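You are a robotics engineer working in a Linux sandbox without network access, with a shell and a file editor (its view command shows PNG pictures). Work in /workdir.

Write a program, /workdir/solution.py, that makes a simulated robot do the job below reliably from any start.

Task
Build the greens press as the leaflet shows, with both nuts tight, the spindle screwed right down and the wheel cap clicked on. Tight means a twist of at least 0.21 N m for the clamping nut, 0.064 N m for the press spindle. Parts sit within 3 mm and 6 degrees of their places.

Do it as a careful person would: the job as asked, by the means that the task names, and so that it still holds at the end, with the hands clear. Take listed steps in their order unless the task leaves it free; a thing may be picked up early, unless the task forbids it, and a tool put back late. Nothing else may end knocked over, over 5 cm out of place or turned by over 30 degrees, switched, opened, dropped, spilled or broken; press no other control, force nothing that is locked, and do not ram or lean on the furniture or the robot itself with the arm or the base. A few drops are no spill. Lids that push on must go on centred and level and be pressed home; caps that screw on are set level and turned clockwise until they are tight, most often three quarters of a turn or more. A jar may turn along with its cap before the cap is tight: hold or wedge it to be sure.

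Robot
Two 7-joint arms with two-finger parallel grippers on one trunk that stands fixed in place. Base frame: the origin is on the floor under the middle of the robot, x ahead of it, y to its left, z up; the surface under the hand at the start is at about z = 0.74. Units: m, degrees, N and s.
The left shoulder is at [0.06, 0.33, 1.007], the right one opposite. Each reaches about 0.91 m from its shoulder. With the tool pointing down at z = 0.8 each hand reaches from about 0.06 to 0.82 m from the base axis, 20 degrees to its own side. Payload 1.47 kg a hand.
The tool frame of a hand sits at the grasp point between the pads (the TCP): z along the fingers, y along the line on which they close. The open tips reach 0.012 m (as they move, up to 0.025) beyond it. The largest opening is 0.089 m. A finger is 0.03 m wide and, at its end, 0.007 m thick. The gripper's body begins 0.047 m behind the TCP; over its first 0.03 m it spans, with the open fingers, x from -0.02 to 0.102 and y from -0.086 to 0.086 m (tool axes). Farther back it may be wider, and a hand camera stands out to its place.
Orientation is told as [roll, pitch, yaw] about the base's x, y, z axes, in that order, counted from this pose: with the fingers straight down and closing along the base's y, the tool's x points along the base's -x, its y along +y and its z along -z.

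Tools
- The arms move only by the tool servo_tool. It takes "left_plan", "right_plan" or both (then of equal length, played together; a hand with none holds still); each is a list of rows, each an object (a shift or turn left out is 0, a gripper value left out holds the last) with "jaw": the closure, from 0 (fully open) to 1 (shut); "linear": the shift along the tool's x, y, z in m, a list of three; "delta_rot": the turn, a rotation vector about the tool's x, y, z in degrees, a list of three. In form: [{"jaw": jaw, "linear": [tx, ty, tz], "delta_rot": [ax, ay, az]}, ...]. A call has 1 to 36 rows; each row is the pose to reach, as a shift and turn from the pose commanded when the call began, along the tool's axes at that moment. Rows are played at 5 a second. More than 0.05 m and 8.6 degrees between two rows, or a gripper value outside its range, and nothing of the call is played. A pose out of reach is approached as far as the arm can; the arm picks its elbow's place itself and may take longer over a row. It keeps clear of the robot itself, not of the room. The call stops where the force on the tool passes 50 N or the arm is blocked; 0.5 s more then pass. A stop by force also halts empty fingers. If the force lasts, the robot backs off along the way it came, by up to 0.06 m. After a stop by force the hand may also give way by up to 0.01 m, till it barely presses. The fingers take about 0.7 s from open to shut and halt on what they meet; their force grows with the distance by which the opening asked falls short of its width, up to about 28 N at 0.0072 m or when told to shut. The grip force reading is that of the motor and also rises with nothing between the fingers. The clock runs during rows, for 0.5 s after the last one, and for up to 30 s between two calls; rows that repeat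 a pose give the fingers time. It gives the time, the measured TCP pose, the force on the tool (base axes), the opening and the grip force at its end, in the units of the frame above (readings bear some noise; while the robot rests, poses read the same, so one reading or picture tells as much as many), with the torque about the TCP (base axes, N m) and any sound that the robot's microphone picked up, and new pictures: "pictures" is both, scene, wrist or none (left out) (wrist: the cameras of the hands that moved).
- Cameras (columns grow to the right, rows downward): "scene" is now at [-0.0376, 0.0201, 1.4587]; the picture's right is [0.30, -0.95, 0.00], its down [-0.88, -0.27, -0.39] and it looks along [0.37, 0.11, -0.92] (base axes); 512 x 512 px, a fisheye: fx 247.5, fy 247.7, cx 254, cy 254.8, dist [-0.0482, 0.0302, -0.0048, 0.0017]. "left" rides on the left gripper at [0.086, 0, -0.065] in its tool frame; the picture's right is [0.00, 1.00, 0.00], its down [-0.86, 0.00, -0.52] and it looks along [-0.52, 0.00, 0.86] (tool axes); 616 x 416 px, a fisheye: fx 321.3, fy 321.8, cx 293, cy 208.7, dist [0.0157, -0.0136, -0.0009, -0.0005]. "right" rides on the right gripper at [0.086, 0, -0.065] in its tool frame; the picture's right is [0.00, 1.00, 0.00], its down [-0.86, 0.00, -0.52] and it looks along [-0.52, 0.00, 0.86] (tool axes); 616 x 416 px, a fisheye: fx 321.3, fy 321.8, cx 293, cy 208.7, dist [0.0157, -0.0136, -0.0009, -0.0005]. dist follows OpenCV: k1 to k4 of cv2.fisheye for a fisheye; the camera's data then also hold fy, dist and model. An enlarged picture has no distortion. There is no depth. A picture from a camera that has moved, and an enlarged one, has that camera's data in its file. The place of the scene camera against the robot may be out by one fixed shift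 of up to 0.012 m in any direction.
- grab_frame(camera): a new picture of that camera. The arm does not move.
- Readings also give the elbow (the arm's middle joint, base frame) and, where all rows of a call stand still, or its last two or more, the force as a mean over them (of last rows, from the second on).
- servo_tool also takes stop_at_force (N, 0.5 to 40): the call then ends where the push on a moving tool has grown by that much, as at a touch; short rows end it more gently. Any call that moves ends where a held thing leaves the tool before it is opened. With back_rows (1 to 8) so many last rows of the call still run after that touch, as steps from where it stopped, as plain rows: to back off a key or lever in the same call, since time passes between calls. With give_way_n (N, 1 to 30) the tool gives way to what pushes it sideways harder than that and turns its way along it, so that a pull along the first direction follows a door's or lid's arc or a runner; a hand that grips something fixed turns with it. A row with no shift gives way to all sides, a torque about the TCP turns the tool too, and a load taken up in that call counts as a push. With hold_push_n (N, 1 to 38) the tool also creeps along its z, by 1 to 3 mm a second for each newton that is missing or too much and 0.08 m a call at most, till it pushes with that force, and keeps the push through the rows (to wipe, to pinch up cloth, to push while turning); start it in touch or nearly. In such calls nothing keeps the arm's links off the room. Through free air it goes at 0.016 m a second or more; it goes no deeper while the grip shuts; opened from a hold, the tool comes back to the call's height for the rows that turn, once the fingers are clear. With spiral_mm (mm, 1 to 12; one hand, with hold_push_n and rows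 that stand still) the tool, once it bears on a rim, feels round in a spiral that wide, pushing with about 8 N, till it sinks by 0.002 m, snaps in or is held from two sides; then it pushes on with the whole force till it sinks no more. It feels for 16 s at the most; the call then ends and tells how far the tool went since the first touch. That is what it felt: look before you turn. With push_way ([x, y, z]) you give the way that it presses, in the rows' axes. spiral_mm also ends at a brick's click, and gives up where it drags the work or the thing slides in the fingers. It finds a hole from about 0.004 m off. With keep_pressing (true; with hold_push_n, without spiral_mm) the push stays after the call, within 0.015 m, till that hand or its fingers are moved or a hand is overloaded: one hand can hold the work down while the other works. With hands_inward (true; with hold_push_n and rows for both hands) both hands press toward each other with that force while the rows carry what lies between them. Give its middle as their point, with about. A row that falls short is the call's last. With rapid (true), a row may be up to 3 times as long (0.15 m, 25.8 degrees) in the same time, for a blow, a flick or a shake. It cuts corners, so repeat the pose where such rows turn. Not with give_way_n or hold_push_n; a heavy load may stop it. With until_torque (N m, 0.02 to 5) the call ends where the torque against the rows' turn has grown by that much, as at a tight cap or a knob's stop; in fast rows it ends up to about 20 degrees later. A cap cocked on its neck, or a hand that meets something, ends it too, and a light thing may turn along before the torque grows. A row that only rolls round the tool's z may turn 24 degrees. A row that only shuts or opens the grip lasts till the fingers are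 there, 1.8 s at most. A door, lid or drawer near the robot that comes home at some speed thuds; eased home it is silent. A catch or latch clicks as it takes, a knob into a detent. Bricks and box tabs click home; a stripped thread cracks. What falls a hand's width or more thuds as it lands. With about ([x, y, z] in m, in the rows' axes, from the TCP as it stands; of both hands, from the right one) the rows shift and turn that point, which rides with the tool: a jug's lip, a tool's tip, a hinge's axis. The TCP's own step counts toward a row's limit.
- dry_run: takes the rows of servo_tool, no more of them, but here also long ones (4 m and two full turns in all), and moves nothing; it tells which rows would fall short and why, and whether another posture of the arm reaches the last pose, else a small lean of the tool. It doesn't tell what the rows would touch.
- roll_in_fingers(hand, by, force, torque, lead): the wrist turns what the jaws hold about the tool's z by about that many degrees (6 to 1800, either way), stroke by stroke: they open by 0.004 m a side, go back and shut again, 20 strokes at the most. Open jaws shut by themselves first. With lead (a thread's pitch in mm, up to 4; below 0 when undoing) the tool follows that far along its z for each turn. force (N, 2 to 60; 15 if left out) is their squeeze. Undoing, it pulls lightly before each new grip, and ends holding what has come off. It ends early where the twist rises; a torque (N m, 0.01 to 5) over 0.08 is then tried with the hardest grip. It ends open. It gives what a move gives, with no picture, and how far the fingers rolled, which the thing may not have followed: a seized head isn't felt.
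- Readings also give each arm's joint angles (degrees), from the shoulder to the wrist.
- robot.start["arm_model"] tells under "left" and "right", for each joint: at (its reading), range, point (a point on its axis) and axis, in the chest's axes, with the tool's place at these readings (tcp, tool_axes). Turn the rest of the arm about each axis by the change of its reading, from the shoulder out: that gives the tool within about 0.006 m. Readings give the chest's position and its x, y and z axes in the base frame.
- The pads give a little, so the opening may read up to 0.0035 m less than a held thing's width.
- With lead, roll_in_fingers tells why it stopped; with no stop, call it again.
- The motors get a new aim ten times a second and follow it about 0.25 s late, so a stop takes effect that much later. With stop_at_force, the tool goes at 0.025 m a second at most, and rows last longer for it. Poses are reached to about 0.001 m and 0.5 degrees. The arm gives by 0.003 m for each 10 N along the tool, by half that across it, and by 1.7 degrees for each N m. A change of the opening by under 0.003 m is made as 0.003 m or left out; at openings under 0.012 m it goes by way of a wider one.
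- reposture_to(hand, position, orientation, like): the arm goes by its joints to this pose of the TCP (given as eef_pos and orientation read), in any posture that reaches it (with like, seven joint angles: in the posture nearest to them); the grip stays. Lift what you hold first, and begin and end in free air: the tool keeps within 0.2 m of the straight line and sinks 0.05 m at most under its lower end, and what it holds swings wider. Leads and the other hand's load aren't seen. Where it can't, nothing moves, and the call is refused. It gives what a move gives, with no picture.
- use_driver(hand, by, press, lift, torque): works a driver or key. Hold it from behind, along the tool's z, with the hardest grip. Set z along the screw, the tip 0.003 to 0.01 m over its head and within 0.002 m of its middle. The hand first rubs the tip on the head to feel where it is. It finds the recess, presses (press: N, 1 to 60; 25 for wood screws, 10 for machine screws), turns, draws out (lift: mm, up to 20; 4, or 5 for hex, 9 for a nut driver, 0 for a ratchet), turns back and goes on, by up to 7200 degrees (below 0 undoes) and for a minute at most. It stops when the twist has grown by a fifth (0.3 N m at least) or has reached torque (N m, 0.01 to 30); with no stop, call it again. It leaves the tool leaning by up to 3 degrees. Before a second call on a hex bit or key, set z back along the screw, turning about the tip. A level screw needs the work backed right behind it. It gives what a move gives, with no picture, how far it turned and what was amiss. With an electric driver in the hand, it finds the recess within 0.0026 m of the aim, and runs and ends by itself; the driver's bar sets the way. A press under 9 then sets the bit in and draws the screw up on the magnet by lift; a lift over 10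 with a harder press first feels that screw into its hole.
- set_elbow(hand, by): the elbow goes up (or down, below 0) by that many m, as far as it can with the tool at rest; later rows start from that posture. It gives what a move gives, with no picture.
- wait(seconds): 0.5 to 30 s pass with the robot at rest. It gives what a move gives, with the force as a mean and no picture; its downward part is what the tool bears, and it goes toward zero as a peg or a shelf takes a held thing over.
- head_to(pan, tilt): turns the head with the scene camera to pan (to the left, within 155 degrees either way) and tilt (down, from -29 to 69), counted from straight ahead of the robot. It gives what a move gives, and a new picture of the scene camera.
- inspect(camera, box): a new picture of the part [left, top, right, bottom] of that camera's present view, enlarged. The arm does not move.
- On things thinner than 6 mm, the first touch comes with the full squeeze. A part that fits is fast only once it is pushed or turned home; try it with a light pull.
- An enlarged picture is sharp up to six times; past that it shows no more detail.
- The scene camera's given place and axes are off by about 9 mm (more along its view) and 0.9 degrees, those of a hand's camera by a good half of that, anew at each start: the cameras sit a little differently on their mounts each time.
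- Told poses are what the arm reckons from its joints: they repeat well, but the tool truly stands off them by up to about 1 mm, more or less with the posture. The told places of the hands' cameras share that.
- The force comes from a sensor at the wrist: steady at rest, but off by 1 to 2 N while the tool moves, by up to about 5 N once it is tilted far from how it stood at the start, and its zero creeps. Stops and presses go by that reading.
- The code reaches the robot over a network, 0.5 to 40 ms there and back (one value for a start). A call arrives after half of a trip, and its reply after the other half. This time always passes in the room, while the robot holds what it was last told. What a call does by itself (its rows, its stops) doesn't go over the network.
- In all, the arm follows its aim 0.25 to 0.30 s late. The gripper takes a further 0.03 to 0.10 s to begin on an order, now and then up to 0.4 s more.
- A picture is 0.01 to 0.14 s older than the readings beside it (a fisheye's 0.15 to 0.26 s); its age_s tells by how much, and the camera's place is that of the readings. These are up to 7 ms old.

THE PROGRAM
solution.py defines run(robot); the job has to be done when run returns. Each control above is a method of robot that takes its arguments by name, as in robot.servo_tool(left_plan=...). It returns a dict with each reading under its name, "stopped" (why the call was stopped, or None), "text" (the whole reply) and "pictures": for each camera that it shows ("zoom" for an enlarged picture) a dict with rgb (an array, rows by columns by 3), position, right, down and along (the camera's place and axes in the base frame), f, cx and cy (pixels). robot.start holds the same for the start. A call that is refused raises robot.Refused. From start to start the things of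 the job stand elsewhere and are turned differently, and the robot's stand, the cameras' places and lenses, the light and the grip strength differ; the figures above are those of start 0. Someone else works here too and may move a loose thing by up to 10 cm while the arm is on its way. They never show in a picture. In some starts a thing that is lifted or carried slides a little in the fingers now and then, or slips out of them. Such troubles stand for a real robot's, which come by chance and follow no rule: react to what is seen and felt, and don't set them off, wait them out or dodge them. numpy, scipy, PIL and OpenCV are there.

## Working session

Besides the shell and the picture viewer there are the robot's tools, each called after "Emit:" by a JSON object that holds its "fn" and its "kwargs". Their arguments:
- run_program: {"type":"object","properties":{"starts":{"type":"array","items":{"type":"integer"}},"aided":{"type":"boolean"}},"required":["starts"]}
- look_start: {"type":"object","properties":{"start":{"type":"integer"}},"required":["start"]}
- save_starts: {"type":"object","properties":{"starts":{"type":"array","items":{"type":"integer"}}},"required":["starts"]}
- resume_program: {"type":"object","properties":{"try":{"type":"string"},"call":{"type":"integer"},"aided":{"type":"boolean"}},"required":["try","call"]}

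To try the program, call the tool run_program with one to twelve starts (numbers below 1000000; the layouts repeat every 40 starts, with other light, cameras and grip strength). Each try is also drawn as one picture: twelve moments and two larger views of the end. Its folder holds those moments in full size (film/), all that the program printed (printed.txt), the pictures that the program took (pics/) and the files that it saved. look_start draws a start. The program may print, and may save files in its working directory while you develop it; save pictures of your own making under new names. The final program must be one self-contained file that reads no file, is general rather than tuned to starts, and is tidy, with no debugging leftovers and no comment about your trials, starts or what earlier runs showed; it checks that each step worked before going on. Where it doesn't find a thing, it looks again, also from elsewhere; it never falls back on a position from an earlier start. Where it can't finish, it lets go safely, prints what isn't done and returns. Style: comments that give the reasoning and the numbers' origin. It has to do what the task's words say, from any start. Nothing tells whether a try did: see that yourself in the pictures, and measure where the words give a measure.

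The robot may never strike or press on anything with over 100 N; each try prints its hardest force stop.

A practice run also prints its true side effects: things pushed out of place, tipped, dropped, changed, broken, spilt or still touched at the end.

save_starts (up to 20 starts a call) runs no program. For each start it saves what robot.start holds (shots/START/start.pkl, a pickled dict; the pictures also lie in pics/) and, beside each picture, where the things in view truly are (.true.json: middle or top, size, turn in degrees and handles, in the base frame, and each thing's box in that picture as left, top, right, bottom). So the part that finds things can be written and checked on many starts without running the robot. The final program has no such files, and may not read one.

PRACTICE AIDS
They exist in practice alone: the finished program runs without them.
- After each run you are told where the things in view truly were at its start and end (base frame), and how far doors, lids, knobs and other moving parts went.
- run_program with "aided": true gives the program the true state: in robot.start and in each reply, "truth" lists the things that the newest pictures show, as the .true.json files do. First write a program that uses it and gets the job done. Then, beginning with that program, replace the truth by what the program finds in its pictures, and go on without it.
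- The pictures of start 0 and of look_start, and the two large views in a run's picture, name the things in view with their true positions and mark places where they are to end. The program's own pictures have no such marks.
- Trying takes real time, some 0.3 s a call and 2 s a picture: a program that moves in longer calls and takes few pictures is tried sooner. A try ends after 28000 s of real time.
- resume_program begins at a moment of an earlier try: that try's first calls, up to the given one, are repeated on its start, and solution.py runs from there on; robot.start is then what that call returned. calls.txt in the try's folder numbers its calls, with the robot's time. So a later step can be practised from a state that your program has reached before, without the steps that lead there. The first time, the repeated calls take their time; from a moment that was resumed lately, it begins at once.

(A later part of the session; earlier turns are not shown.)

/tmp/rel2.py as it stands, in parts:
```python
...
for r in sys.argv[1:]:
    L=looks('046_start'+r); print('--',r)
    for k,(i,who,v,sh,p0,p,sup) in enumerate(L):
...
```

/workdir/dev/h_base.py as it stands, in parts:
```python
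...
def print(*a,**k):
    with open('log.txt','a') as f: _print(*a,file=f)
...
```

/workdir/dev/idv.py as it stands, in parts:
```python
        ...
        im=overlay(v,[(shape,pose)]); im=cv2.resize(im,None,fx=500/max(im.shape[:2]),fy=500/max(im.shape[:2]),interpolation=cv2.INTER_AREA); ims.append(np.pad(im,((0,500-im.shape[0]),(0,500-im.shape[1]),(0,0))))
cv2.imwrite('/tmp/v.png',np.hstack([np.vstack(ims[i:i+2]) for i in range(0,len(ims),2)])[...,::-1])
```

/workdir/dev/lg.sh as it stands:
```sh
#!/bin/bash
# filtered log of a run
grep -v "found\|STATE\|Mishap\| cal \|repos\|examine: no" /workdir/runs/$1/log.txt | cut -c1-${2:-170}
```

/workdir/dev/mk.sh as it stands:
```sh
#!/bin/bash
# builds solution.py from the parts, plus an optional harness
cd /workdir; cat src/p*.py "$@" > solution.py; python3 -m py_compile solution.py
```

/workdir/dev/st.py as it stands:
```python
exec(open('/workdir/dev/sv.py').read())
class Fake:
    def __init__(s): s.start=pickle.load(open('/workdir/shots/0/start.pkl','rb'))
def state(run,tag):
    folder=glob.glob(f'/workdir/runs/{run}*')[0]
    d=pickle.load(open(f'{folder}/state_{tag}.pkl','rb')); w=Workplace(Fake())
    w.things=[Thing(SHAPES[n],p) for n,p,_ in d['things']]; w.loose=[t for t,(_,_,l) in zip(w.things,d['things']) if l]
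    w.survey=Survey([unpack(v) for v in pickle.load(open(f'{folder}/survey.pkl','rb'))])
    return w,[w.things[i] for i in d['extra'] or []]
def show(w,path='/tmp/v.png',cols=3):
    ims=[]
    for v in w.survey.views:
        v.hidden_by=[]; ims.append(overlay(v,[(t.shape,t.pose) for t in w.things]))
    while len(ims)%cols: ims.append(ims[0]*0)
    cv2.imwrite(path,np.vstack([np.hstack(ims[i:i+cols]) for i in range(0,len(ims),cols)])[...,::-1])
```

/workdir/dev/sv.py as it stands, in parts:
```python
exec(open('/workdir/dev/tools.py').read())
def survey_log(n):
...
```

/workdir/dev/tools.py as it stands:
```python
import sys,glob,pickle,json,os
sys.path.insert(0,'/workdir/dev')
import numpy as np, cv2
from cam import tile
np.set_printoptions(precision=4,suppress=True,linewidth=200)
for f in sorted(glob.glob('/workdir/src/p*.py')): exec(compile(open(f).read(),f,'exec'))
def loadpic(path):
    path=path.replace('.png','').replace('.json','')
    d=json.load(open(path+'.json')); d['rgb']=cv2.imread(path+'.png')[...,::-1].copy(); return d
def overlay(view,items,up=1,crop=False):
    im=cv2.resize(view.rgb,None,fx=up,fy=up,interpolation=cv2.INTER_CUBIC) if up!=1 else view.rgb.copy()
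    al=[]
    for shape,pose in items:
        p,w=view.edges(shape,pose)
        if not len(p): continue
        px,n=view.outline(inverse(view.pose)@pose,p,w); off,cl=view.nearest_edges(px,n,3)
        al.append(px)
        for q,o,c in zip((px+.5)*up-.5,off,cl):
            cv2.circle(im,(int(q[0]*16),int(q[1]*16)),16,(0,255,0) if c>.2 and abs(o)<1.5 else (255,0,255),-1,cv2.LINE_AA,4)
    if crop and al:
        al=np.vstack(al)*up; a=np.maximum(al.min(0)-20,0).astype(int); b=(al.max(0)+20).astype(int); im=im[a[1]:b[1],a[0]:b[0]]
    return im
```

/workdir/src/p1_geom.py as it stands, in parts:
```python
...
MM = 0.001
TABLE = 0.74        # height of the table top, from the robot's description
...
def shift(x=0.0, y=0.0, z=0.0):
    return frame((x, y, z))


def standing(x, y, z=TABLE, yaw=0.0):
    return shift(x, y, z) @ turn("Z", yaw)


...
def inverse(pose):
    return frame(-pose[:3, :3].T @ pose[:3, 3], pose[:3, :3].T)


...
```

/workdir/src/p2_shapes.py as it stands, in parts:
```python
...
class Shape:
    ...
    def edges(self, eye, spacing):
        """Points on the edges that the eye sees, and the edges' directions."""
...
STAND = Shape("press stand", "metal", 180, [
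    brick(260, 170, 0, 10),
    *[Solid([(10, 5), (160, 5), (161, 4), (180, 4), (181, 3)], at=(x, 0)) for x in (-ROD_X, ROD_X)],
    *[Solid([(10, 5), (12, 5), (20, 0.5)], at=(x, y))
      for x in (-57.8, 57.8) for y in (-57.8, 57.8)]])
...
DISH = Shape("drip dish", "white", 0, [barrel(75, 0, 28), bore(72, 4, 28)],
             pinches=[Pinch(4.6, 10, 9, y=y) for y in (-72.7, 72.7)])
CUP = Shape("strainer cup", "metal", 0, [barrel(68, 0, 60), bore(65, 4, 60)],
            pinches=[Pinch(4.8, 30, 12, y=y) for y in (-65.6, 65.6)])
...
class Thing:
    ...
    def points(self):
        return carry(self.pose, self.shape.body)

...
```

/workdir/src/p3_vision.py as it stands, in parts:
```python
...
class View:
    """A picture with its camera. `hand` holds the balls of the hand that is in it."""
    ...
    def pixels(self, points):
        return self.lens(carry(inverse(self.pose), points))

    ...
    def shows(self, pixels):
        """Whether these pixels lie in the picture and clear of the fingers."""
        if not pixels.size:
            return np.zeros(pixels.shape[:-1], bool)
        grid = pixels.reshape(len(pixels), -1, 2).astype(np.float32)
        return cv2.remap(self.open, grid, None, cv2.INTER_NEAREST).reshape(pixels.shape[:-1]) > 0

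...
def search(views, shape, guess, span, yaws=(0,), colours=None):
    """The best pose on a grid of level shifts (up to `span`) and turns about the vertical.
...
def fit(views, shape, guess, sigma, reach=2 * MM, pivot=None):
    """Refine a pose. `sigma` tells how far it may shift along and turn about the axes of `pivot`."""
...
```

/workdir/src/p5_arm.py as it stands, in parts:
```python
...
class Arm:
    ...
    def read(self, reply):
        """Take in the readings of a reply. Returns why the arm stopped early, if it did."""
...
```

```bash
cd /workdir; sed -e "s/046_start/048_start/" -e '/^ims=\[cv2.resize/,$d' -e "s/if r in('301',) :.*//" /tmp/rel2.py > /tmp/rel3.py; ls runs/048*/looks.pkl | wc -l; timeout 200 python3 /tmp/rel3.py 320 321 323 324 325 327 329 330 331 | cut -c1-40 | awk '/^--/{printf "\n%s ",$2; next}{printf "| %s %s %s %s ",substr($2,1,3),($4=="dish"?"D":"T"),$(($4=="dish")?5:4),$(($4=="dish")?6:5)}'; echo; for r in 320 321 324 327; do echo "-- $r"; grep -n "SHORT\|repos" runs/048_start$r/log.txt | cut -c1-230 | head -6; done
```

```text
9

320 | let D 0.66(-0.3 0.2) | let D 0.66(-0.1 0.4) | fee T 0.63(0.1 0.2) | let T 0.63(-0.1 0.3) 
321 | let D 0.66(1.3 0.4) | let D 0.66(0.6 0.1) | fee T 0.78(0.7 0.1) | let T 0.74(0.7 -0.1) 
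323 | let D 0.72(0.3 0.1) | fee T 0.58(0.4 0.2) | let T 0.69(0.5 -0.0) 
324 | let D 0.66(0.1 -1.0) | fee T 0.59(0.5 -1.4) | let T 0.78(0.4 -0.9) 
325 | let D 0.70(0.0 -0.1) | fee T 0.63(-0.2 0.1) | let T 0.73(-0.1 0.0) 
327 | let D 0.80(0.2 1.1) | fee T 0.77(0.4 0.4) | let T 0.81(-1.5 -0.6) 
329 | let D 0.64(0.1 0.0) | fee T 0.67(0.8 -0.7) | let T 0.80(0.9 -0.4) 
330 | let D 0.77(0.1 -1.1) | fee T 0.63(-0.1 -1.1) | let T 0.72(0.7 -0.6) 
331 | let D 0.82(0.2 -0.8) | fee T 0.64(0.4 -0.5) | let T 0.70(0.7 -0.7) 
-- 320
24:   #48 repos l {'position': [0.561, 0.5983, 1.0415], 'orientation': [-0.1, -0.3, -152.1], 'like': [0, 25, 0, 85, 0, 80, 0]} z301.7 F [0.3, -0.3, -0.2] w 0.0888  
27:   #87 repos l {'position': [0.5616, 0.6, 1.0396], 'orientation': [0.0, -0.2, -151.8], 'like': [0, 25, 0, 85, 0, 80, 0]} z299.2 F [0.1, -0.5, -0.1] w 0.0888  
205:   #483 servo l {'stop_at_force': 10} z198.5 F [-0.8, -0.3, -0.8] w 0.0475 left SHORT: row 5 (row 5: joint 7 at its end (1 is at the shoulder); short by 0.0 m and 4.0 degrees) [-16.6, 91.9, 118.5, 92.9, -91.2, 118.9, -175.3]
207:   #485 servo l {'stop_at_force': 10} z193.3 F [-1.2, -0.6, -0.1] w 0.0467 left SHORT: row 4 (row 4: joint 7 at its end (1 is at the shoulder); short by 0.002 m and 7.0 degrees) [-18.5, 89.9, 115.5, 93.4, -88.1, 115.3, -175.2]
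-- 321
191:   #449 servo l {'stop_at_force': 10} z195.3 F [-0.5, 0.9, -0.3] w 0.0446 left SHORT: row 6 (row 6: joint 7 at its end (1 is at the shoulder); short by 0.002 m and 8.0 degrees) [-48.1, 85.7, 112.2, 84.0, -87.5, 112.5, -175.5]
207:   #484 servo l {'stop_at_force': 10} z199.7 F [-0.7, 0.6, -0.9] w 0.0475 left SHORT: row 5 (row 5: joint 7 at its end (1 is at the shoulder); short by 0.001 m and 8.0 degrees) [-20.0, 83.8, 111.6, 69.9, -91.9, 112.5, -175.4]
209:   #486 servo l {'stop_at_force': 10} z196.8 F [-1.0, 0.8, 0.0] w 0.0472 left SHORT: row 4 (row 4: joint 7 at its end (1 is at the shoulder); short by 0.002 m and 7.0 degrees) | stopped in row 4 (left hand): FORCE;  [-23.3, 70
-- 324
190:   #437 servo l {'stop_at_force': 10} z199.0 F [0.4, 0.4, -0.3] w 0.0448 left SHORT: row 6 (row 6: joint 7 at its end (1 is at the shoulder); short by 0.0 m and 8.0 degrees) [-25.4, 89.1, 115.8, 93.2, -88.3, 115.5, -175.2]
192:   #439 servo l {'stop_at_force': 10} z193.9 F [0.3, 0.5, 0.1] w 0.0468 left SHORT: row 4 (row 4: joint 7 at its end (1 is at the shoulder); short by 0.0 m and 8.0 degrees) [-26.1, 89.2, 114.9, 93.4, -87.5, 114.1, -175.4]
-- 327
103:   #260 repos r {'position': [0.5597, -0.6009, 1.0393], 'orientation': [-0.1, 0.0, 152.1], 'like': [0, 25, 0, 85, 0, 80, 0]} z298.9 F [-0.4, 0.2, -0.4] w 0.0888  
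```

```bash
cd /workdir; for r in 320 321; do dev/lg.sh 048_start$r 330 | awk '/step 13/,/step 15/' | grep "roll_\|SHORT\|top \|pick\|step" | sed -e "s/{'by': 1800, 'force': 15, 'torque': 0.3, 'lead': 1.25}//" -e "s/(1 is at the shoulder)//" -e "s/the twist at the wrist rose to the torque asked/TQ/" | cut -c1-250; done; dev/lg.sh 048_start323 150 | awk '/step 6/,0' | grep -v " o[0-9]* \(sight\|take\|feel\|aim\|locate\)" | head -50;  dev/lg.sh 048_start326 150 | awk '/step 3/,/step 4/' | head -30
```

```text
=== step 13 clamping nut t943 call 421
 pick clamping nut left (0.496 -0.232 z8 lean0 b-5) [-65.  10.  -0.] w30 roomy t943 call 421
   #446 roll_ l  z199.0 F [-0.7, -0.4, -0.4] w 0.0467 fingers rolled: 1050.0 | strokes: 7 
   #449 roll_ l  z196.2 F [-1.1, -0.4, -0.4] w 0.0475 fingers rolled: 978.0 | strokes: 8 | stopped: TQ for 
  top clamping nut 0.5 (seat 169.0)
=== step 14 clamping nut t1217 call 454
 pick clamping nut left (0.423 -0.279 z8 lean0 b44) [-76.  10.  -0.] w30 roomy t1222 call 454
   #482 roll_ l  z198.9 F [-0.6, -0.7, -0.1] w 0.0475 fingers rolled: 1090.0 | strokes: 7 
   #483 servo l {'stop_at_force': 10} z198.5 F [-0.8, -0.3, -0.8] w 0.0475 left SHORT: row 5 (row 5: joint 7 at its end ; short by 0.0 m and 4.0 degrees) [-16.6, 91.9, 118.5, 92.9, -91.2, 118.9, -175.3]
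   #484 roll_ l  z193.5 F [-1.2, -0.4, -0.4] w 0.0467 fingers rolled: 880.0 | strokes: 6 
   #485 servo l {'stop_at_force': 10} z193.3 F [-1.2, -0.6, -0.1] w 0.0467 left SHORT: row 4 (row 4: joint 7 at its end ; short by 0.002 m and 7.0 degrees) [-18.5, 89.9, 115.5, 93.4, -88.1, 115.3, -175.2]
   #486 roll_ l  z191.5 F [-0.8, -0.6, 0.0] w 0.0475 fingers rolled: 199.0 | strokes: 4 | stopped: TQ for 
  top clamping nut 0.9 (seat 168.0)
   #498 roll_ l  z195.2 F [-0.9, -0.9, -0.2] w 0.0456 fingers rolled: 1.0 | strokes: 2 | stopped: TQ for 
  top clamping nut 1.5 (seat 168.0)
=== step 15 press spindle t1572 call 503
=== step 13 clamping nut t976 call 418
 pick clamping nut left (0.571 -0.060 z8 lean0 b53) [-67.   0.  -0.] w30 roomy t976 call 418
   #445 roll_ l  z199.9 F [-0.6, 1.0, -0.3] w 0.0479 fingers rolled: 1060.0 | strokes: 7 
   #448 roll_ l  z195.6 F [-0.8, 0.7, -0.1] w 0.0446 fingers rolled: 1080.0 | strokes: 7 
   #449 servo l {'stop_at_force': 10} z195.3 F [-0.5, 0.9, -0.3] w 0.0446 left SHORT: row 6 (row 6: joint 7 at its end ; short by 0.002 m and 8.0 degrees) [-48.1, 85.7, 112.2, 84.0, -87.5, 112.5, -175.5]
   #450 roll_ l  z194.2 F [-0.5, 0.6, -0.3] w 0.0468 fingers rolled: 55.0 | strokes: 2 | stopped: TQ for 
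  top clamping nut 0.6 (seat 168.0)
=== step 14 clamping nut t1281 call 457
 pick clamping nut left (0.595 -0.162 z8 lean0 b36) [-24.  20.  -0.] w30 roomy t1281 call 457
   #483 roll_ l  z200.4 F [-0.8, 0.4, -0.3] w 0.0475 fingers rolled: 1080.0 | strokes: 7 
   #484 servo l {'stop_at_force': 10} z199.7 F [-0.7, 0.6, -0.9] w 0.0475 left SHORT: row 5 (row 5: joint 7 at its end ; short by 0.001 m and 8.0 degrees) [-20.0, 83.8, 111.6, 69.9, -91.9, 112.5, -175.4]
   #485 roll_ l  z195.2 F [-0.9, 0.7, -0.4] w 0.0472 fingers rolled: 880.0 | strokes: 6 
   #486 servo l {'stop_at_force': 10} z196.8 F [-1.0, 0.8, 0.0] w 0.0472 left SHORT: row 4 (row 4: joint 7 at its end ; short by 0.002 m and 7.0 degrees) | stopped in row 4 (left hand): FORCE;  [-23.3, 70.3, 92.8, 71.8, -72.3, 98.1, -175.3]
   #487 roll_ l  z196.4 F [-1.0, 0.6, -0.3] w 0.0479 fingers rolled: 198.0 | strokes: 4 | stopped: TQ for 
  top clamping nut -0.4 (seat 169.2)
   #499 roll_ l  z195.2 F [-1.1, 0.6, -0.4] w 0.0468 fingers rolled: 0.0 | strokes: 2 | stopped: TQ for 
  top clamping nut 0.8 (seat 168.0)
=== step 15 press spindle t1868 call 504
=== step 6 cross beam t671 call 204
  stand [0.5673 0.1385] 96.57
 pick cross beam left (0.424 0.157 z6 lean0 b87) [-93.   0.  -0.] w40 roomy t677 call 210
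   #219 servo l {} z80.2 F [-0.1, 0.0, -0.2] w 0.0156 stopped in row 5 (left hand): the held thing left the tool; the commanded pose is now the measur
TROUBLE the cross beam didn't come along: stopped in row 5 (left hand): the held thing left the tool; the commanded pose is now the measured one
=== step 6 cross beam t691 call 223
  stand [0.5674 0.1384] 96.53
  HUNT cross beam 15s round 1 0.96(0.330 0.166 z6 lean2 b94) 0.88(0.424 0.156 z6 lean2 b85) 0.32(0.545 0.127 z126 lean1 b88) 0.12(0.491 0.162 z16 lean
  o40 IDENT beam at [0.33  0.166 0.74 ] -> 0.91 (0.329 0.166 z6 lean0 b94)  4s
  o42 IDENT beam at [0.424 0.156 0.739] -> 0.89 (0.423 0.156 z6 lean0 b85)  4s
 pick cross beam left (0.423 0.156 z6 lean0 b85) [-95.  -0.  -0.] w40 roomy t812 call 262
  o47 let_go beam [0.2 -0.2 0.0|0.0 0.0 -0.3] 0.95
  off [0.3 0.3 0.0|0.0 0.0 -0.3]
=== step 7 short spacer t840 call 283
 pick short spacer left (0.532 -0.193 z8 lean0 b-0) [-45.  10.  -0.] w22 roomy t840 call 283
   #299 servo l {'stop_at_force': 5} z160.3 F [0.0, -0.2, 0.2] w 0.0203 stopped in row 26 (left hand): FORCE;  
  o52 let_go spacer [0.7 0.1 0.0|0.0 0.0 0.0] 0.97
  off [0.8 0.2 0.0|-0.0 -0.0 -60.0]
=== step 8 short spacer t868 call 304
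 pick short spacer left (0.356 -0.225 z8 lean0 b-0) [-60.   0.  -0.] w22 roomy t868 call 304
    SLID [-0.3 0.3 0.9|0.8 0.8 0.0] 0.84 w20.3
  o58 let_go spacer [0.6 -0.3 0.0|0.0 0.0 0.0] 0.97
  off [0.7 0.4 0.0|0.0 -0.0 -60.0]
=== step 9 square bush t897 call 323
 pick square bush right (0.735 -0.137 z13 lean0 b17) [-73. -15.  -0.] w36 roomy t897 call 323
   #331 servo r {'stop_at_force': 5} z211.0 F [-0.4, 0.1, 0.3] w 0.0519 right SHORT: row 2 (row 2: the arm is stretched; short by 0.004 m and 1.0 degr
TROUBLE the fingers didn't get hold of the square bush
=== step 9 square bush t908 call 335
  HUNT cross beam 16s round 2 0.87(0.329 0.167 z7 lean1 b94) 0.45(0.574 0.136 z139 lean1 b97) 0.16(0.596 0.044 z166 lean2 b97) 0.10(0.548 0.237 z165 l
  o61 IDENT beam at [0.329 0.167 0.74 ] -> 0.91 (0.329 0.166 z6 lean0 b94)  4s
 pick square bush right (0.734 -0.135 z13 lean0 b16) [106.  10.  -0.] w36 roomy t996 call 361
 set down (0.418 0.127 z0 lean0 b-0) [90. 10. -0.] 
   #375 servo r {} z178.1 F [-0.6, 0.1, 0.1] w 0.0 heard: thud | stopped in row 9 (right hand): the held thing left the tool; the commanded pose is no
TROUBLE the square bush has slipped out
=== step 9 square bush t1019 call 379
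  HUNT cross beam 15s round 3 0.93(0.329 0.167 z6 lean0 b94) 0.30(0.572 0.073 z137 lean1 b96) 0.15(0.570 0.012 z165 lean0 b94) 0.12(0.545 0.241 z166 l
  o65 IDENT beam at [0.329 0.167 0.74 ] -> 0.90 (0.329 0.166 z6 lean0 b94)  4s
  HUNT square bush 114s round 3 0.58(0.630 -0.047 z12 lean1 b11) 0.50(0.565 0.134 z136 lean1 b96) 0.16(0.416 -0.211 z28 lean91 b82) 0.15(0.370 -0.290 
  o67 IDENT bush at [ 0.63  -0.047  0.739] -> 0.67 (0.629 -0.049 z14 lean3 b11)  17s
  o69 IDENT bush at [0.565 0.134 0.863] -> 0.00 (0.568 0.149 z137 lean0 b6)  18s
  o71 IDENT bush at [ 0.416 -0.211  0.749] -> 0.00 (0.414 -0.212 z27 lean21 b31)  20s
  o73 IDENT bush at [ 0.37  -0.29   0.751] -> 0.00 (0.357 -0.300 z28 lean25 b-27)  21s
  o75 IDENT bush at [ 0.359 -0.294  0.749] -> 0.00 (0.358 -0.292 z27 lean23 b94)  19s
  o77 IDENT bush at [ 0.635 -0.059  0.74 ] -> 0.65 (0.630 -0.049 z13 lean0 b11)  14s
  o79 IDENT bush at [ 0.417 -0.212  0.738] -> 0.00 (0.416 -0.209 z19 lean82 b91)  14s
 pick square bush right (0.629 -0.049 z14 lean3 b11) [-80. -15.  -3.] w36 roomy t1461 call 455
 set down (0.418 0.127 z0 lean0 b-180) [ 87. -15.   0.] 
   #469 servo r {'stop_at_force': 5} z40.8 F [-0.2, 0.3, -1.5] w 0.0363 stopped in row 23 (right hand): FORCE;  
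  o82 let_go bush [-1.2 0.2 0.0|0.0 0.0 -2.7] 0.87
 pick square bush left (0.417 0.129 z13 lean0 b177) [-93.  -0.  -0.] w36 roomy t1496 call 474
=== step 3 press plate t571 call 142
 pick press plate left (0.700 -0.073 z37 lean0 b-0) [-30.  20.  -0.] w24 roomy t571 call 142
  o17 sight plate [-0.7 -0.8 0.0|0.0 0.0 -0.0] 0.87
TROUBLE the fingers didn't get hold of the press plate
=== step 3 press plate t582 call 153
 pick press plate left (0.765 -0.113 z37 lean0 b-0) [-30.  30.  -0.] w24 roomy t665 call 176
  o18 sight plate [-1.0 0.9 0.0|0.0 0.0 -0.0] 0.91
  o19 take plate [0.2 0.6 0.0|-0.0 0.0 -0.0] 0.88
  o20 feel_load plate [-0.0 0.1 0.0|-0.0 0.0 -0.1] 0.78
  o21 let_go plate [-0.9 -0.1 0.0|-0.0 0.0 0.0] 0.82
  off [0.7 0.8 0.0|0.0 -0.0 -90.0]
=== step 4 long sleeve t702 call 195
```

```bash
cd /workdir; dev/mk.sh; cp solution.py dev/final_a.py; grep -n "pickle\|open(\|imwrite\|truth" solution.py; wc -l solution.py; tail -16 solution.py
```

```text
2015 solution.py


def run(robot):
    press, steps = Press(robot), list(STEPS)
    try:
        press.insist(press.take_stock)
        while steps:
            press.insist(press.fit_part, steps[0])
            del steps[0]
        print("The press is built.")
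    except Trouble:
        print("Not done: " + ", ".join(step.shape.name for step in steps) + ".")
    try:
        press.insist(press.hands_off)
    except Trouble:
        print("The hands could not be moved clear.")
```

Emit:
{"fn": "run_program", "kwargs": {"starts": [332,333,334,335,336,337]}}

```text
start 332: the program ran to its end; ended at 1589 s after 673 calls; force stops 0; side effects: none; picture: runs/049_start332/film.png
truly, at the start (base frame, m): press stand middle [0.68, 0.153, 0.83], turned -86.0 degrees; drip dish middle [0.658, 0.386, 0.754], turned -90.0 degrees; cross trivet middle [0.654, 0.583, 0.746], turned 131.0 degrees; strainer cup middle [0.475, 0.352, 0.77], turned -86.0 degrees; press plate middle [0.695, -0.079, 0.777], turned -94.0 degrees; long sleeve middle [0.802, 0.578, 0.803], turned -79.0 degrees; cross beam middle [0.45, 0.116, 0.746], turned -87.0 degrees; short spacer middle [0.406, -0.182, 0.748], turned 143.0 degrees; thick washer middle [0.49, -0.316, 0.744], turned 38.0 degrees; long sleeve middle [0.813, 0.523, 0.803], turned -79.0 degrees; cross beam middle [0.521, 0.128, 0.746], turned -89.0 degrees; short spacer middle [0.444, -0.321, 0.748], turned -1.0 degrees; thick washer middle [0.415, -0.239, 0.744], turned 43.0 degrees; square bush middle [0.483, -0.206, 0.753], turned -147.0 degrees; hand wheel middle [0.555, -0.084, 0.749], turned 92.0 degrees; clamping nut middle [0.643, -0.197, 0.748], turned -26.0 degrees
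truly, at the end (base frame, m): press stand middle [0.68, 0.153, 0.83], turned -86.0 degrees; drip dish middle [0.681, 0.152, 0.764], turned 167.0 degrees; strainer cup middle [0.681, 0.153, 0.796], turned -174.0 degrees; press plate middle [0.68, 0.154, 0.807], turned -75.0 degrees; long sleeve middle [0.688, 0.048, 0.805], turned -135.0 degrees; cross beam middle [0.68, 0.153, 0.894], turned -87.0 degrees; thick washer middle [0.687, 0.048, 0.904], turned 75.0 degrees; long sleeve middle [0.674, 0.258, 0.805], turned -90.0 degrees; cross beam middle [0.681, 0.154, 0.866], turned -86.0 degrees; short spacer middle [0.687, 0.048, 0.88], turned 35.0 degrees; thick washer middle [0.674, 0.258, 0.904], turned 102.0 degrees; square bush middle [0.681, 0.154, 0.875], turned -86.0 degrees; hand wheel middle [0.681, 0.154, 0.927], turned 115.0 degrees; clamping nut middle [0.673, 0.258, 0.917], turned -24.0 degrees; clamping nut middle [0.687, 0.048, 0.917], turned -8.0 degrees; press spindle middle [0.681, 0.154, 0.898], turned -156.0 degrees
Mishap: the thick washer has slipped out.
Mishap: the thick washer has slipped out.
The press is built.

start 333: the program ran to its end; ended at 1390 s after 592 calls; force stops 0; side effects: none; picture: runs/049_start333/film.png
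truly, at the start (base frame, m): press stand middle [0.592, 0.15, 0.83], turned -93.0 degrees; drip dish middle [0.604, 0.386, 0.754], turned -94.0 degrees; cross trivet middle [0.473, 0.578, 0.746], turned -80.0 degrees; strainer cup middle [0.415, 0.38, 0.77], turned -85.0 degrees; press plate middle [0.607, -0.067, 0.777], turned -89.0 degrees; long sleeve middle [0.634, 0.591, 0.803], turned -79.0 degrees; cross beam middle [0.332, 0.116, 0.746], turned -86.0 degrees; short spacer middle [0.329, -0.208, 0.748], turned 22.0 degrees; thick washer middle [0.329, -0.071, 0.744], turned -164.0 degrees; long sleeve middle [0.645, 0.536, 0.803], turned -79.0 degrees; cross beam middle [0.421, 0.163, 0.746], turned -97.0 degrees; short spacer middle [0.791, -0.312, 0.748], turned 174.0 degrees; thick washer middle [0.656, -0.18, 0.744], turned -67.0 degrees; square bush middle [0.545, -0.188, 0.753], turned -119.0 degrees; hand wheel middle [0.458, -0.058, 0.749], turned -173.0 degrees; clamping nut middle [0.474, -0.21, 0.748], turned -95.0 degrees
truly, at the end (base frame, m): press stand middle [0.591, 0.15, 0.83], turned -93.0 degrees; drip dish middle [0.592, 0.15, 0.764], turned -171.0 degrees; strainer cup middle [0.592, 0.15, 0.796], turned -162.0 degrees; press plate middle [0.592, 0.15, 0.807], turned -77.0 degrees; long sleeve middle [0.586, 0.045, 0.805], turned -142.0 degrees; cross beam middle [0.592, 0.15, 0.894], turned -93.0 degrees; thick washer middle [0.597, 0.255, 0.904], turned -109.0 degrees; long sleeve middle [0.597, 0.255, 0.805], turned -97.0 degrees; cross beam middle [0.592, 0.15, 0.866], turned -93.0 degrees; short spacer middle [0.586, 0.045, 0.88], turned -159.0 degrees; thick washer middle [0.586, 0.046, 0.905], turned -40.0 degrees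; square bush middle [0.592, 0.15, 0.875], turned -95.0 degrees; hand wheel middle [0.593, 0.15, 0.927], turned -66.0 degrees; clamping nut middle [0.597, 0.255, 0.917], turned -79.0 degrees; clamping nut middle [0.586, 0.045, 0.917], turned 9.0 degrees; press spindle middle [0.592, 0.15, 0.898], turned -156.0 degrees
The press is built.

start 334: the program ran to its end; ended at 1704 s after 698 calls; force stops 0; side effects: none; picture: runs/049_start334/film.png
truly, at the start (base frame, m): press stand middle [0.645, 0.14, 0.83], turned -92.0 degrees; drip dish middle [0.64, 0.373, 0.754], turned -95.0 degrees; cross trivet middle [0.609, 0.608, 0.746], turned 80.0 degrees; strainer cup middle [0.422, 0.388, 0.77], turned -88.0 degrees; press plate middle [0.655, -0.11, 0.777], turned -154.0 degrees; long sleeve middle [0.767, 0.53, 0.803], turned -91.0 degrees; cross beam middle [0.388, 0.129, 0.746], turned -87.0 degrees; short spacer middle [0.368, -0.312, 0.748], turned -171.0 degrees; thick washer middle [0.488, -0.247, 0.744], turned 130.0 degrees; long sleeve middle [0.766, 0.474, 0.803], turned -91.0 degrees; cross beam middle [0.459, 0.17, 0.746], turned -92.0 degrees; short spacer middle [0.494, -0.312, 0.748], turned 50.0 degrees; thick washer middle [0.416, -0.253, 0.744], turned -145.0 degrees; square bush middle [0.835, -0.17, 0.753], turned 117.0 degrees; hand wheel middle [0.45, -0.085, 0.749], turned -98.0 degrees; clamping nut middle [0.513, -0.176, 0.748], turned -79.0 degrees
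truly, at the end (base frame, m): press stand middle [0.645, 0.14, 0.83], turned -92.0 degrees; drip dish middle [0.645, 0.138, 0.764], turned -171.0 degrees; strainer cup middle [0.644, 0.14, 0.796], turned -166.0 degrees; press plate middle [0.645, 0.139, 0.807], turned -140.0 degrees; long sleeve middle [0.642, 0.035, 0.805], turned -124.0 degrees; cross beam middle [0.645, 0.14, 0.894], turned -91.0 degrees; short spacer middle [0.642, 0.035, 0.88], turned -144.0 degrees; thick washer middle [0.647, 0.245, 0.904], turned -171.0 degrees; long sleeve middle [0.648, 0.245, 0.805], turned -109.0 degrees; cross beam middle [0.645, 0.14, 0.866], turned -92.0 degrees; thick washer middle [0.642, 0.035, 0.904], turned -117.0 degrees; square bush middle [0.645, 0.14, 0.875], turned -92.0 degrees; hand wheel middle [0.646, 0.14, 0.927], turned -110.0 degrees; clamping nut middle [0.648, 0.245, 0.917], turned -78.0 degrees; clamping nut middle [0.642, 0.035, 0.917], turned -136.0 degrees; press spindle middle [0.646, 0.14, 0.898], turned 70.0 degrees
Mishap: the hand wheel is gone from its place.
The press is built.

start 335: the program ran to its end; ended at 1671 s after 691 calls; force stops 0; side effects: none; picture: runs/049_start335/film.png
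truly, at the start (base frame, m): press stand middle [0.681, 0.142, 0.83], turned -81.0 degrees; drip dish middle [0.675, 0.388, 0.754], turned -86.0 degrees; cross trivet middle [0.572, 0.605, 0.746], turned 128.0 degrees; strainer cup middle [0.487, 0.392, 0.77], turned 80.0 degrees; press plate middle [0.676, -0.092, 0.777], turned -87.0 degrees; long sleeve middle [0.754, 0.568, 0.803], turned -87.0 degrees; cross beam middle [0.426, 0.154, 0.746], turned -90.0 degrees; short spacer middle [0.441, -0.217, 0.748], turned 44.0 degrees; thick washer middle [0.691, -0.329, 0.744], turned 8.0 degrees; long sleeve middle [0.757, 0.512, 0.803], turned -87.0 degrees; cross beam middle [0.519, 0.146, 0.746], turned -94.0 degrees; short spacer middle [0.768, -0.156, 0.748], turned 90.0 degrees; thick washer middle [0.513, -0.17, 0.744], turned -178.0 degrees; square bush middle [0.447, -0.112, 0.753], turned 69.0 degrees; hand wheel middle [0.54, -0.075, 0.749], turned -90.0 degrees; clamping nut middle [0.662, -0.248, 0.748], turned -104.0 degrees
truly, at the end (base frame, m): press stand middle [0.681, 0.142, 0.83], turned -81.0 degrees; drip dish middle [0.678, 0.142, 0.764], turned -175.0 degrees; strainer cup middle [0.681, 0.142, 0.796], turned -15.0 degrees; press plate middle [0.68, 0.142, 0.807], turned -78.0 degrees; long sleeve middle [0.697, 0.038, 0.805], turned -109.0 degrees; cross beam middle [0.68, 0.143, 0.894], turned -81.0 degrees; short spacer middle [0.697, 0.038, 0.88], turned 84.0 degrees; thick washer middle [0.697, 0.039, 0.904], turned 32.0 degrees; long sleeve middle [0.665, 0.246, 0.805], turned -74.0 degrees; cross beam middle [0.681, 0.143, 0.866], turned -81.0 degrees; square bush middle [0.682, 0.142, 0.875], turned 98.0 degrees; hand wheel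 middle [0.682, 0.143, 0.927], turned -152.0 degrees; clamping nut middle [0.697, 0.038, 0.917], turned -5.0 degrees; clamping nut middle [0.665, 0.246, 0.917], turned 100.0 degrees; press spindle middle [0.682, 0.142, 0.897], turned -62.0 degrees; wheel cap middle [0.682, 0.142, 0.944], turned -137.0 degrees
Mishap: the strainer cup sticks 20 mm above its seat.
The press is built.

start 336: the program ran to its end; ended at 1455 s after 597 calls; force stops 0; side effects: none; picture: runs/049_start336/film.png
truly, at the start (base frame, m): press stand middle [0.548, 0.222, 0.83], turned -91.0 degrees; drip dish middle [0.572, 0.482, 0.754], turned -88.0 degrees; cross trivet middle [0.475, 0.71, 0.746], turned 107.0 degrees; strainer cup middle [0.377, 0.453, 0.77], turned -87.0 degrees; press plate middle [0.589, -0.045, 0.777], turned 89.0 degrees; long sleeve middle [0.647, 0.683, 0.803], turned -80.0 degrees; cross beam middle [0.345, 0.238, 0.746], turned -91.0 degrees; short spacer middle [0.408, -0.215, 0.748], turned -47.0 degrees; thick washer middle [0.381, -0.1, 0.744], turned -58.0 degrees; long sleeve middle [0.656, 0.628, 0.803], turned -80.0 degrees; cross beam middle [0.416, 0.238, 0.746], turned -90.0 degrees; short spacer middle [0.333, -0.174, 0.748], turned 26.0 degrees; thick washer middle [0.358, -0.038, 0.744], turned 63.0 degrees; square bush middle [0.746, -0.198, 0.753], turned -19.0 degrees; hand wheel middle [0.452, 0.018, 0.749], turned -92.0 degrees; clamping nut middle [0.487, -0.084, 0.748], turned -97.0 degrees
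truly, at the end (base frame, m): press stand middle [0.547, 0.222, 0.83], turned -91.0 degrees; drip dish middle [0.547, 0.221, 0.764], turned -179.0 degrees; strainer cup middle [0.547, 0.223, 0.796], turned -178.0 degrees; press plate middle [0.547, 0.221, 0.807], turned 103.0 degrees; long sleeve middle [0.545, 0.117, 0.805], turned -144.0 degrees; cross beam middle [0.547, 0.222, 0.894], turned 89.0 degrees; short spacer middle [0.545, 0.117, 0.88], turned -15.0 degrees; thick washer middle [0.545, 0.117, 0.904], turned -29.0 degrees; long sleeve middle [0.55, 0.327, 0.805], turned -112.0 degrees; cross beam middle [0.547, 0.222, 0.866], turned -91.0 degrees; thick washer middle [0.549, 0.327, 0.904], turned 110.0 degrees; square bush middle [0.548, 0.222, 0.875], turned 0.0 degrees; hand wheel middle [0.548, 0.223, 0.927], turned -115.0 degrees; clamping nut middle [0.549, 0.327, 0.917], turned -26.0 degrees; clamping nut middle [0.545, 0.117, 0.917], turned -137.0 degrees; press spindle middle [0.548, 0.222, 0.898], turned -25.0 degrees
The press is built.

start 337: the program ran to its end; ended at 1469 s after 604 calls; force stops 0; side effects: none; picture: runs/049_start337/film.png
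truly, at the start (base frame, m): press stand middle [0.64, 0.19, 0.83], turned -88.0 degrees; drip dish middle [0.63, 0.43, 0.754], turned -90.0 degrees; cross trivet middle [0.508, 0.656, 0.746], turned 128.0 degrees; strainer cup middle [0.434, 0.433, 0.77], turned -107.0 degrees; press plate middle [0.636, -0.026, 0.777], turned -88.0 degrees; long sleeve middle [0.657, 0.606, 0.803], turned -85.0 degrees; cross beam middle [0.383, 0.184, 0.746], turned 93.0 degrees; short spacer middle [0.398, -0.13, 0.748], turned -95.0 degrees; thick washer middle [0.484, -0.198, 0.744], turned 64.0 degrees; long sleeve middle [0.663, 0.55, 0.803], turned -85.0 degrees; cross beam middle [0.485, 0.205, 0.746], turned -101.0 degrees; short spacer middle [0.421, -0.201, 0.748], turned 152.0 degrees; thick washer middle [0.612, -0.203, 0.744], turned -4.0 degrees; square bush middle [0.849, -0.047, 0.753], turned 30.0 degrees; hand wheel middle [0.501, -0.044, 0.749], turned -84.0 degrees; clamping nut middle [0.63, -0.131, 0.748], turned 7.0 degrees
truly, at the end (base frame, m): press stand middle [0.64, 0.19, 0.83], turned -88.0 degrees; drip dish middle [0.64, 0.19, 0.764], turned -148.0 degrees; strainer cup middle [0.64, 0.191, 0.796], turned 165.0 degrees; press plate middle [0.64, 0.19, 0.807], turned -71.0 degrees; long sleeve middle [0.643, 0.085, 0.805], turned -114.0 degrees; cross beam middle [0.64, 0.19, 0.894], turned 92.0 degrees; thick washer middle [0.643, 0.085, 0.904], turned 83.0 degrees; long sleeve middle [0.636, 0.294, 0.805], turned -98.0 degrees; cross beam middle [0.64, 0.19, 0.866], turned -88.0 degrees; short spacer middle [0.643, 0.085, 0.88], turned -176.0 degrees; square bush middle [0.64, 0.19, 0.875], turned 92.0 degrees; hand wheel middle [0.641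, 0.19, 0.927], turned -51.0 degrees; clamping nut middle [0.636, 0.295, 0.917], turned -25.0 degrees; clamping nut middle [0.643, 0.085, 0.917], turned 153.0 degrees; press spindle middle [0.641, 0.19, 0.898], turned 128.0 degrees; wheel cap middle [0.641, 0.19, 0.944], turned 156.0 degrees
The press is built.
```

```bash
cd /workdir; cat > dev/dish_off.py <<'E'
# offset of dish and cup against the stand, each fitted in the same picture
exec(open('/workdir/dev/tools.py').read())
run,x,y,yaw=sys.argv[1],*map(float,sys.argv[2:5]); lo,hi=map(int,sys.argv[5:7])
S=standing(x,y,TABLE,yaw); ims=[]
for f in sorted(glob.glob(f'/workdir/runs/{run}/pics/*.json')):
    n=int(os.path.basename(f)[:3])
    if not lo<=n<=hi or 'scene' in f: continue
    v=View(loadpic(f)); st,di,cu=Thing(STAND,S),Thing(DISH,shift(z=.01)@S),Thing(CUP,shift(z=.026)@S)
    v.hidden_by=[di,cu]
    if len(v.edges(STAND,S)[0])<60 or v.shows(v.pixels(di.points())).mean()<.8: continue
    q,s=max((fit([v],STAND,search([v],STAND,shift(z=dz)@S,.014,(-1,0,1)),[.005,.005,.006,.7,.7,1],.003) for dz in (-.008,-.004,0,.004,.008)),key=lambda r:r[1])
    if s<.55: continue
    out='%s stand %.2f'%(os.path.basename(f)[:-5],s); items=[(STAND,q)]
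    for sh,z,hid in ((DISH,.01,[Thing(CUP,q@shift(z=.026))]),(CUP,.026,[Thing(DISH,q@shift(z=.01))])):
        v.hidden_by=hid
        p,t=max((fit([v],sh,q@shift(dx*MM,dy*MM,z),[.003,.003,0,0,0,0],.002) for dx,dy in product((-2.5,0,2.5),repeat=2)),key=lambda r:r[1])
        d=(inverse(q)@p)[:2,3]*1e3; out+=' | %s %.2f %s = %.1f'%(sh.name[-4:],t,d.round(1),np.linalg.norm(d))
    print(out,flush=True)
E
python3 dev/dish_off.py 049_start335 0.681 0.142 -81 125 260
```

```text
132_zoom stand 0.75 | dish 0.81 [1.2 0. ] = 1.2 |  cup 0.19 [ 0.8 -3.5] = 3.6
145_left stand 0.85 | dish 1.00 [ 0.4 -2.6] = 2.7 |  cup 0.34 [2.8 2.2] = 3.6
207_right stand 0.81 | dish 0.55 [-0.6 -2.7] = 2.8 |  cup 0.38 [ 1.5 -1.5] = 2.1
210_right stand 0.81 | dish 0.72 [-2.9 -0.2] = 2.9 |  cup 0.45 [-1.4 -2.9] = 3.2
217_left stand 0.91 | dish 0.85 [ 0.3 -3.1] = 3.2 |  cup 0.43 [-2.7 -1.8] = 3.3
222_left stand 0.85 | dish 0.93 [-0.6 -3.2] = 3.3 |  cup 0.53 [-3.   3.4] = 4.5
238_zoom stand 0.64 | dish 0.85 [-0.2 -3.8] = 3.8 |  cup 0.50 [ 2.8 -3.1] = 4.2
246_zoom stand 0.82 | dish 0.78 [ 0.1 -3.5] = 3.5 |  cup 0.68 [ 0.5 -0.2] = 0.5
258_zoom stand 0.83 | dish 0.78 [ 1.8 -4.5] = 4.8 |  cup 0.28 [ 0.3 -0.1] = 0.4
```

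View /workdir/runs/049_start335/film.png

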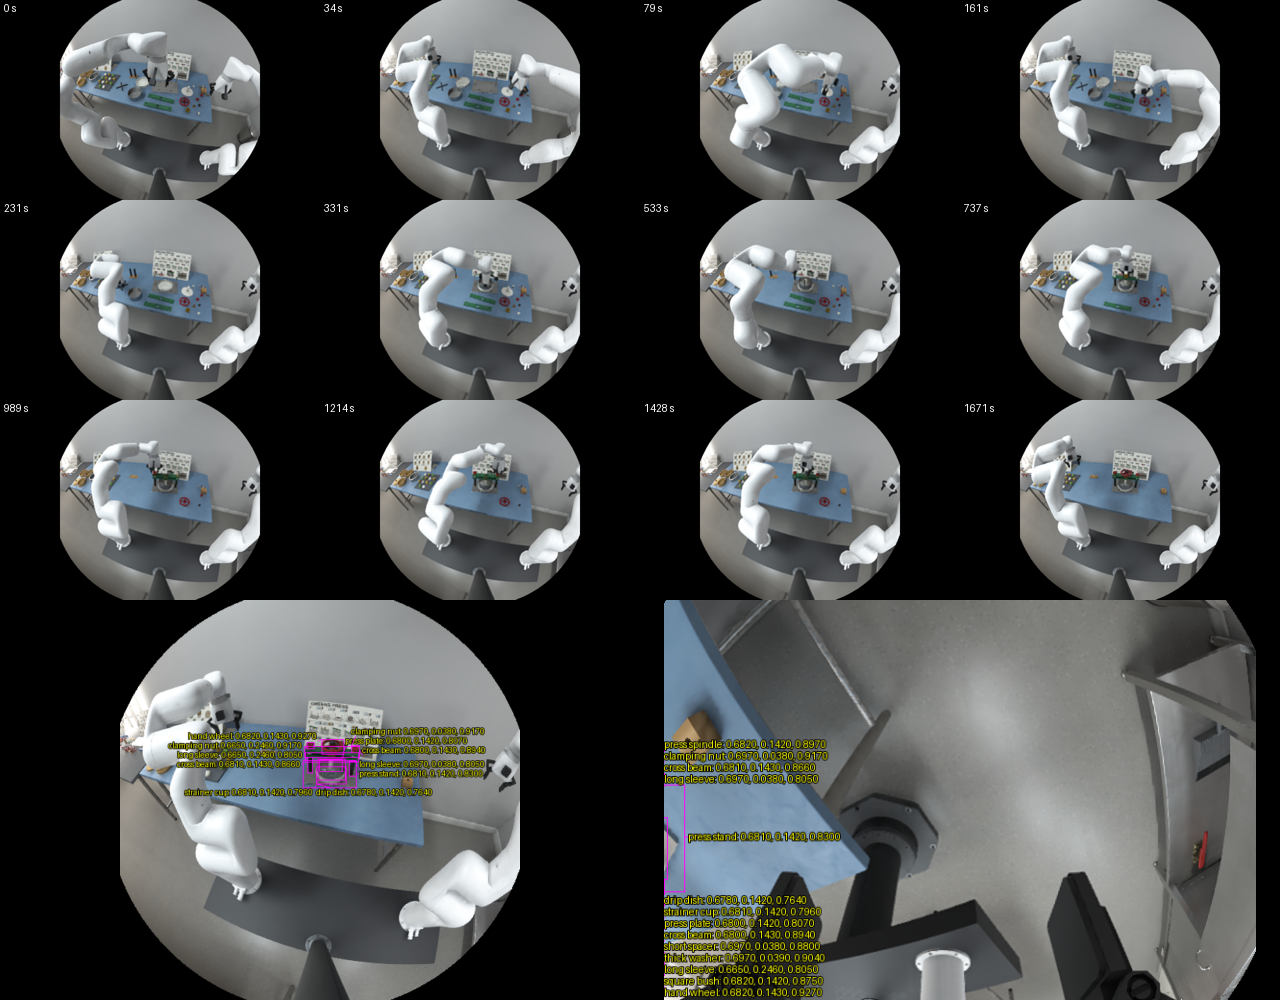

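```bash
cd /workdir; ls runs/049_start335/pics/*.png | sed 's/.*\///' | awk -F_ '$1>=100 && $1<=205' | tr '\n' ' '; cat > dev/pv.py <<'E'
import sys,glob,cv2,numpy as np,os
run,lo,hi=sys.argv[1],int(sys.argv[2]),int(sys.argv[3]); H=380; ims=[]
for f in sorted(glob.glob(f'/workdir/runs/{run}/pics/*.png')):
    if lo<=int(os.path.basename(f)[:3])<=hi:
        i=cv2.imread(f); i=cv2.resize(i,None,fx=H/max(i.shape[:2]),fy=H/max(i.shape[:2]),interpolation=cv2.INTER_AREA); i=np.pad(i,((0,H-i.shape[0]),(0,H-i.shape[1]),(0,0)))
        cv2.putText(i,os.path.basename(f)[:-4],(4,18),0,.6,(0,255,255),2); ims.append(i)
ims=ims[:16]
while len(ims)%4: ims.append(ims[0]*0)
cv2.imwrite('/tmp/v.png',np.vstack([np.hstack(ims[i:i+4]) for i in range(0,len(ims),4)]))
E
python3 dev/pv.py 049_start335 120 204
```

```text
105_zoom.png 109_zoom.png 112_zoom.png 118_zoom.png 122_zoom.png 132_zoom.png 135_left.png 141_left.png 145_left.png 153_zoom.png 156_zoom.png 162_zoom.png 167_zoom.png 202_zoom.png 
```

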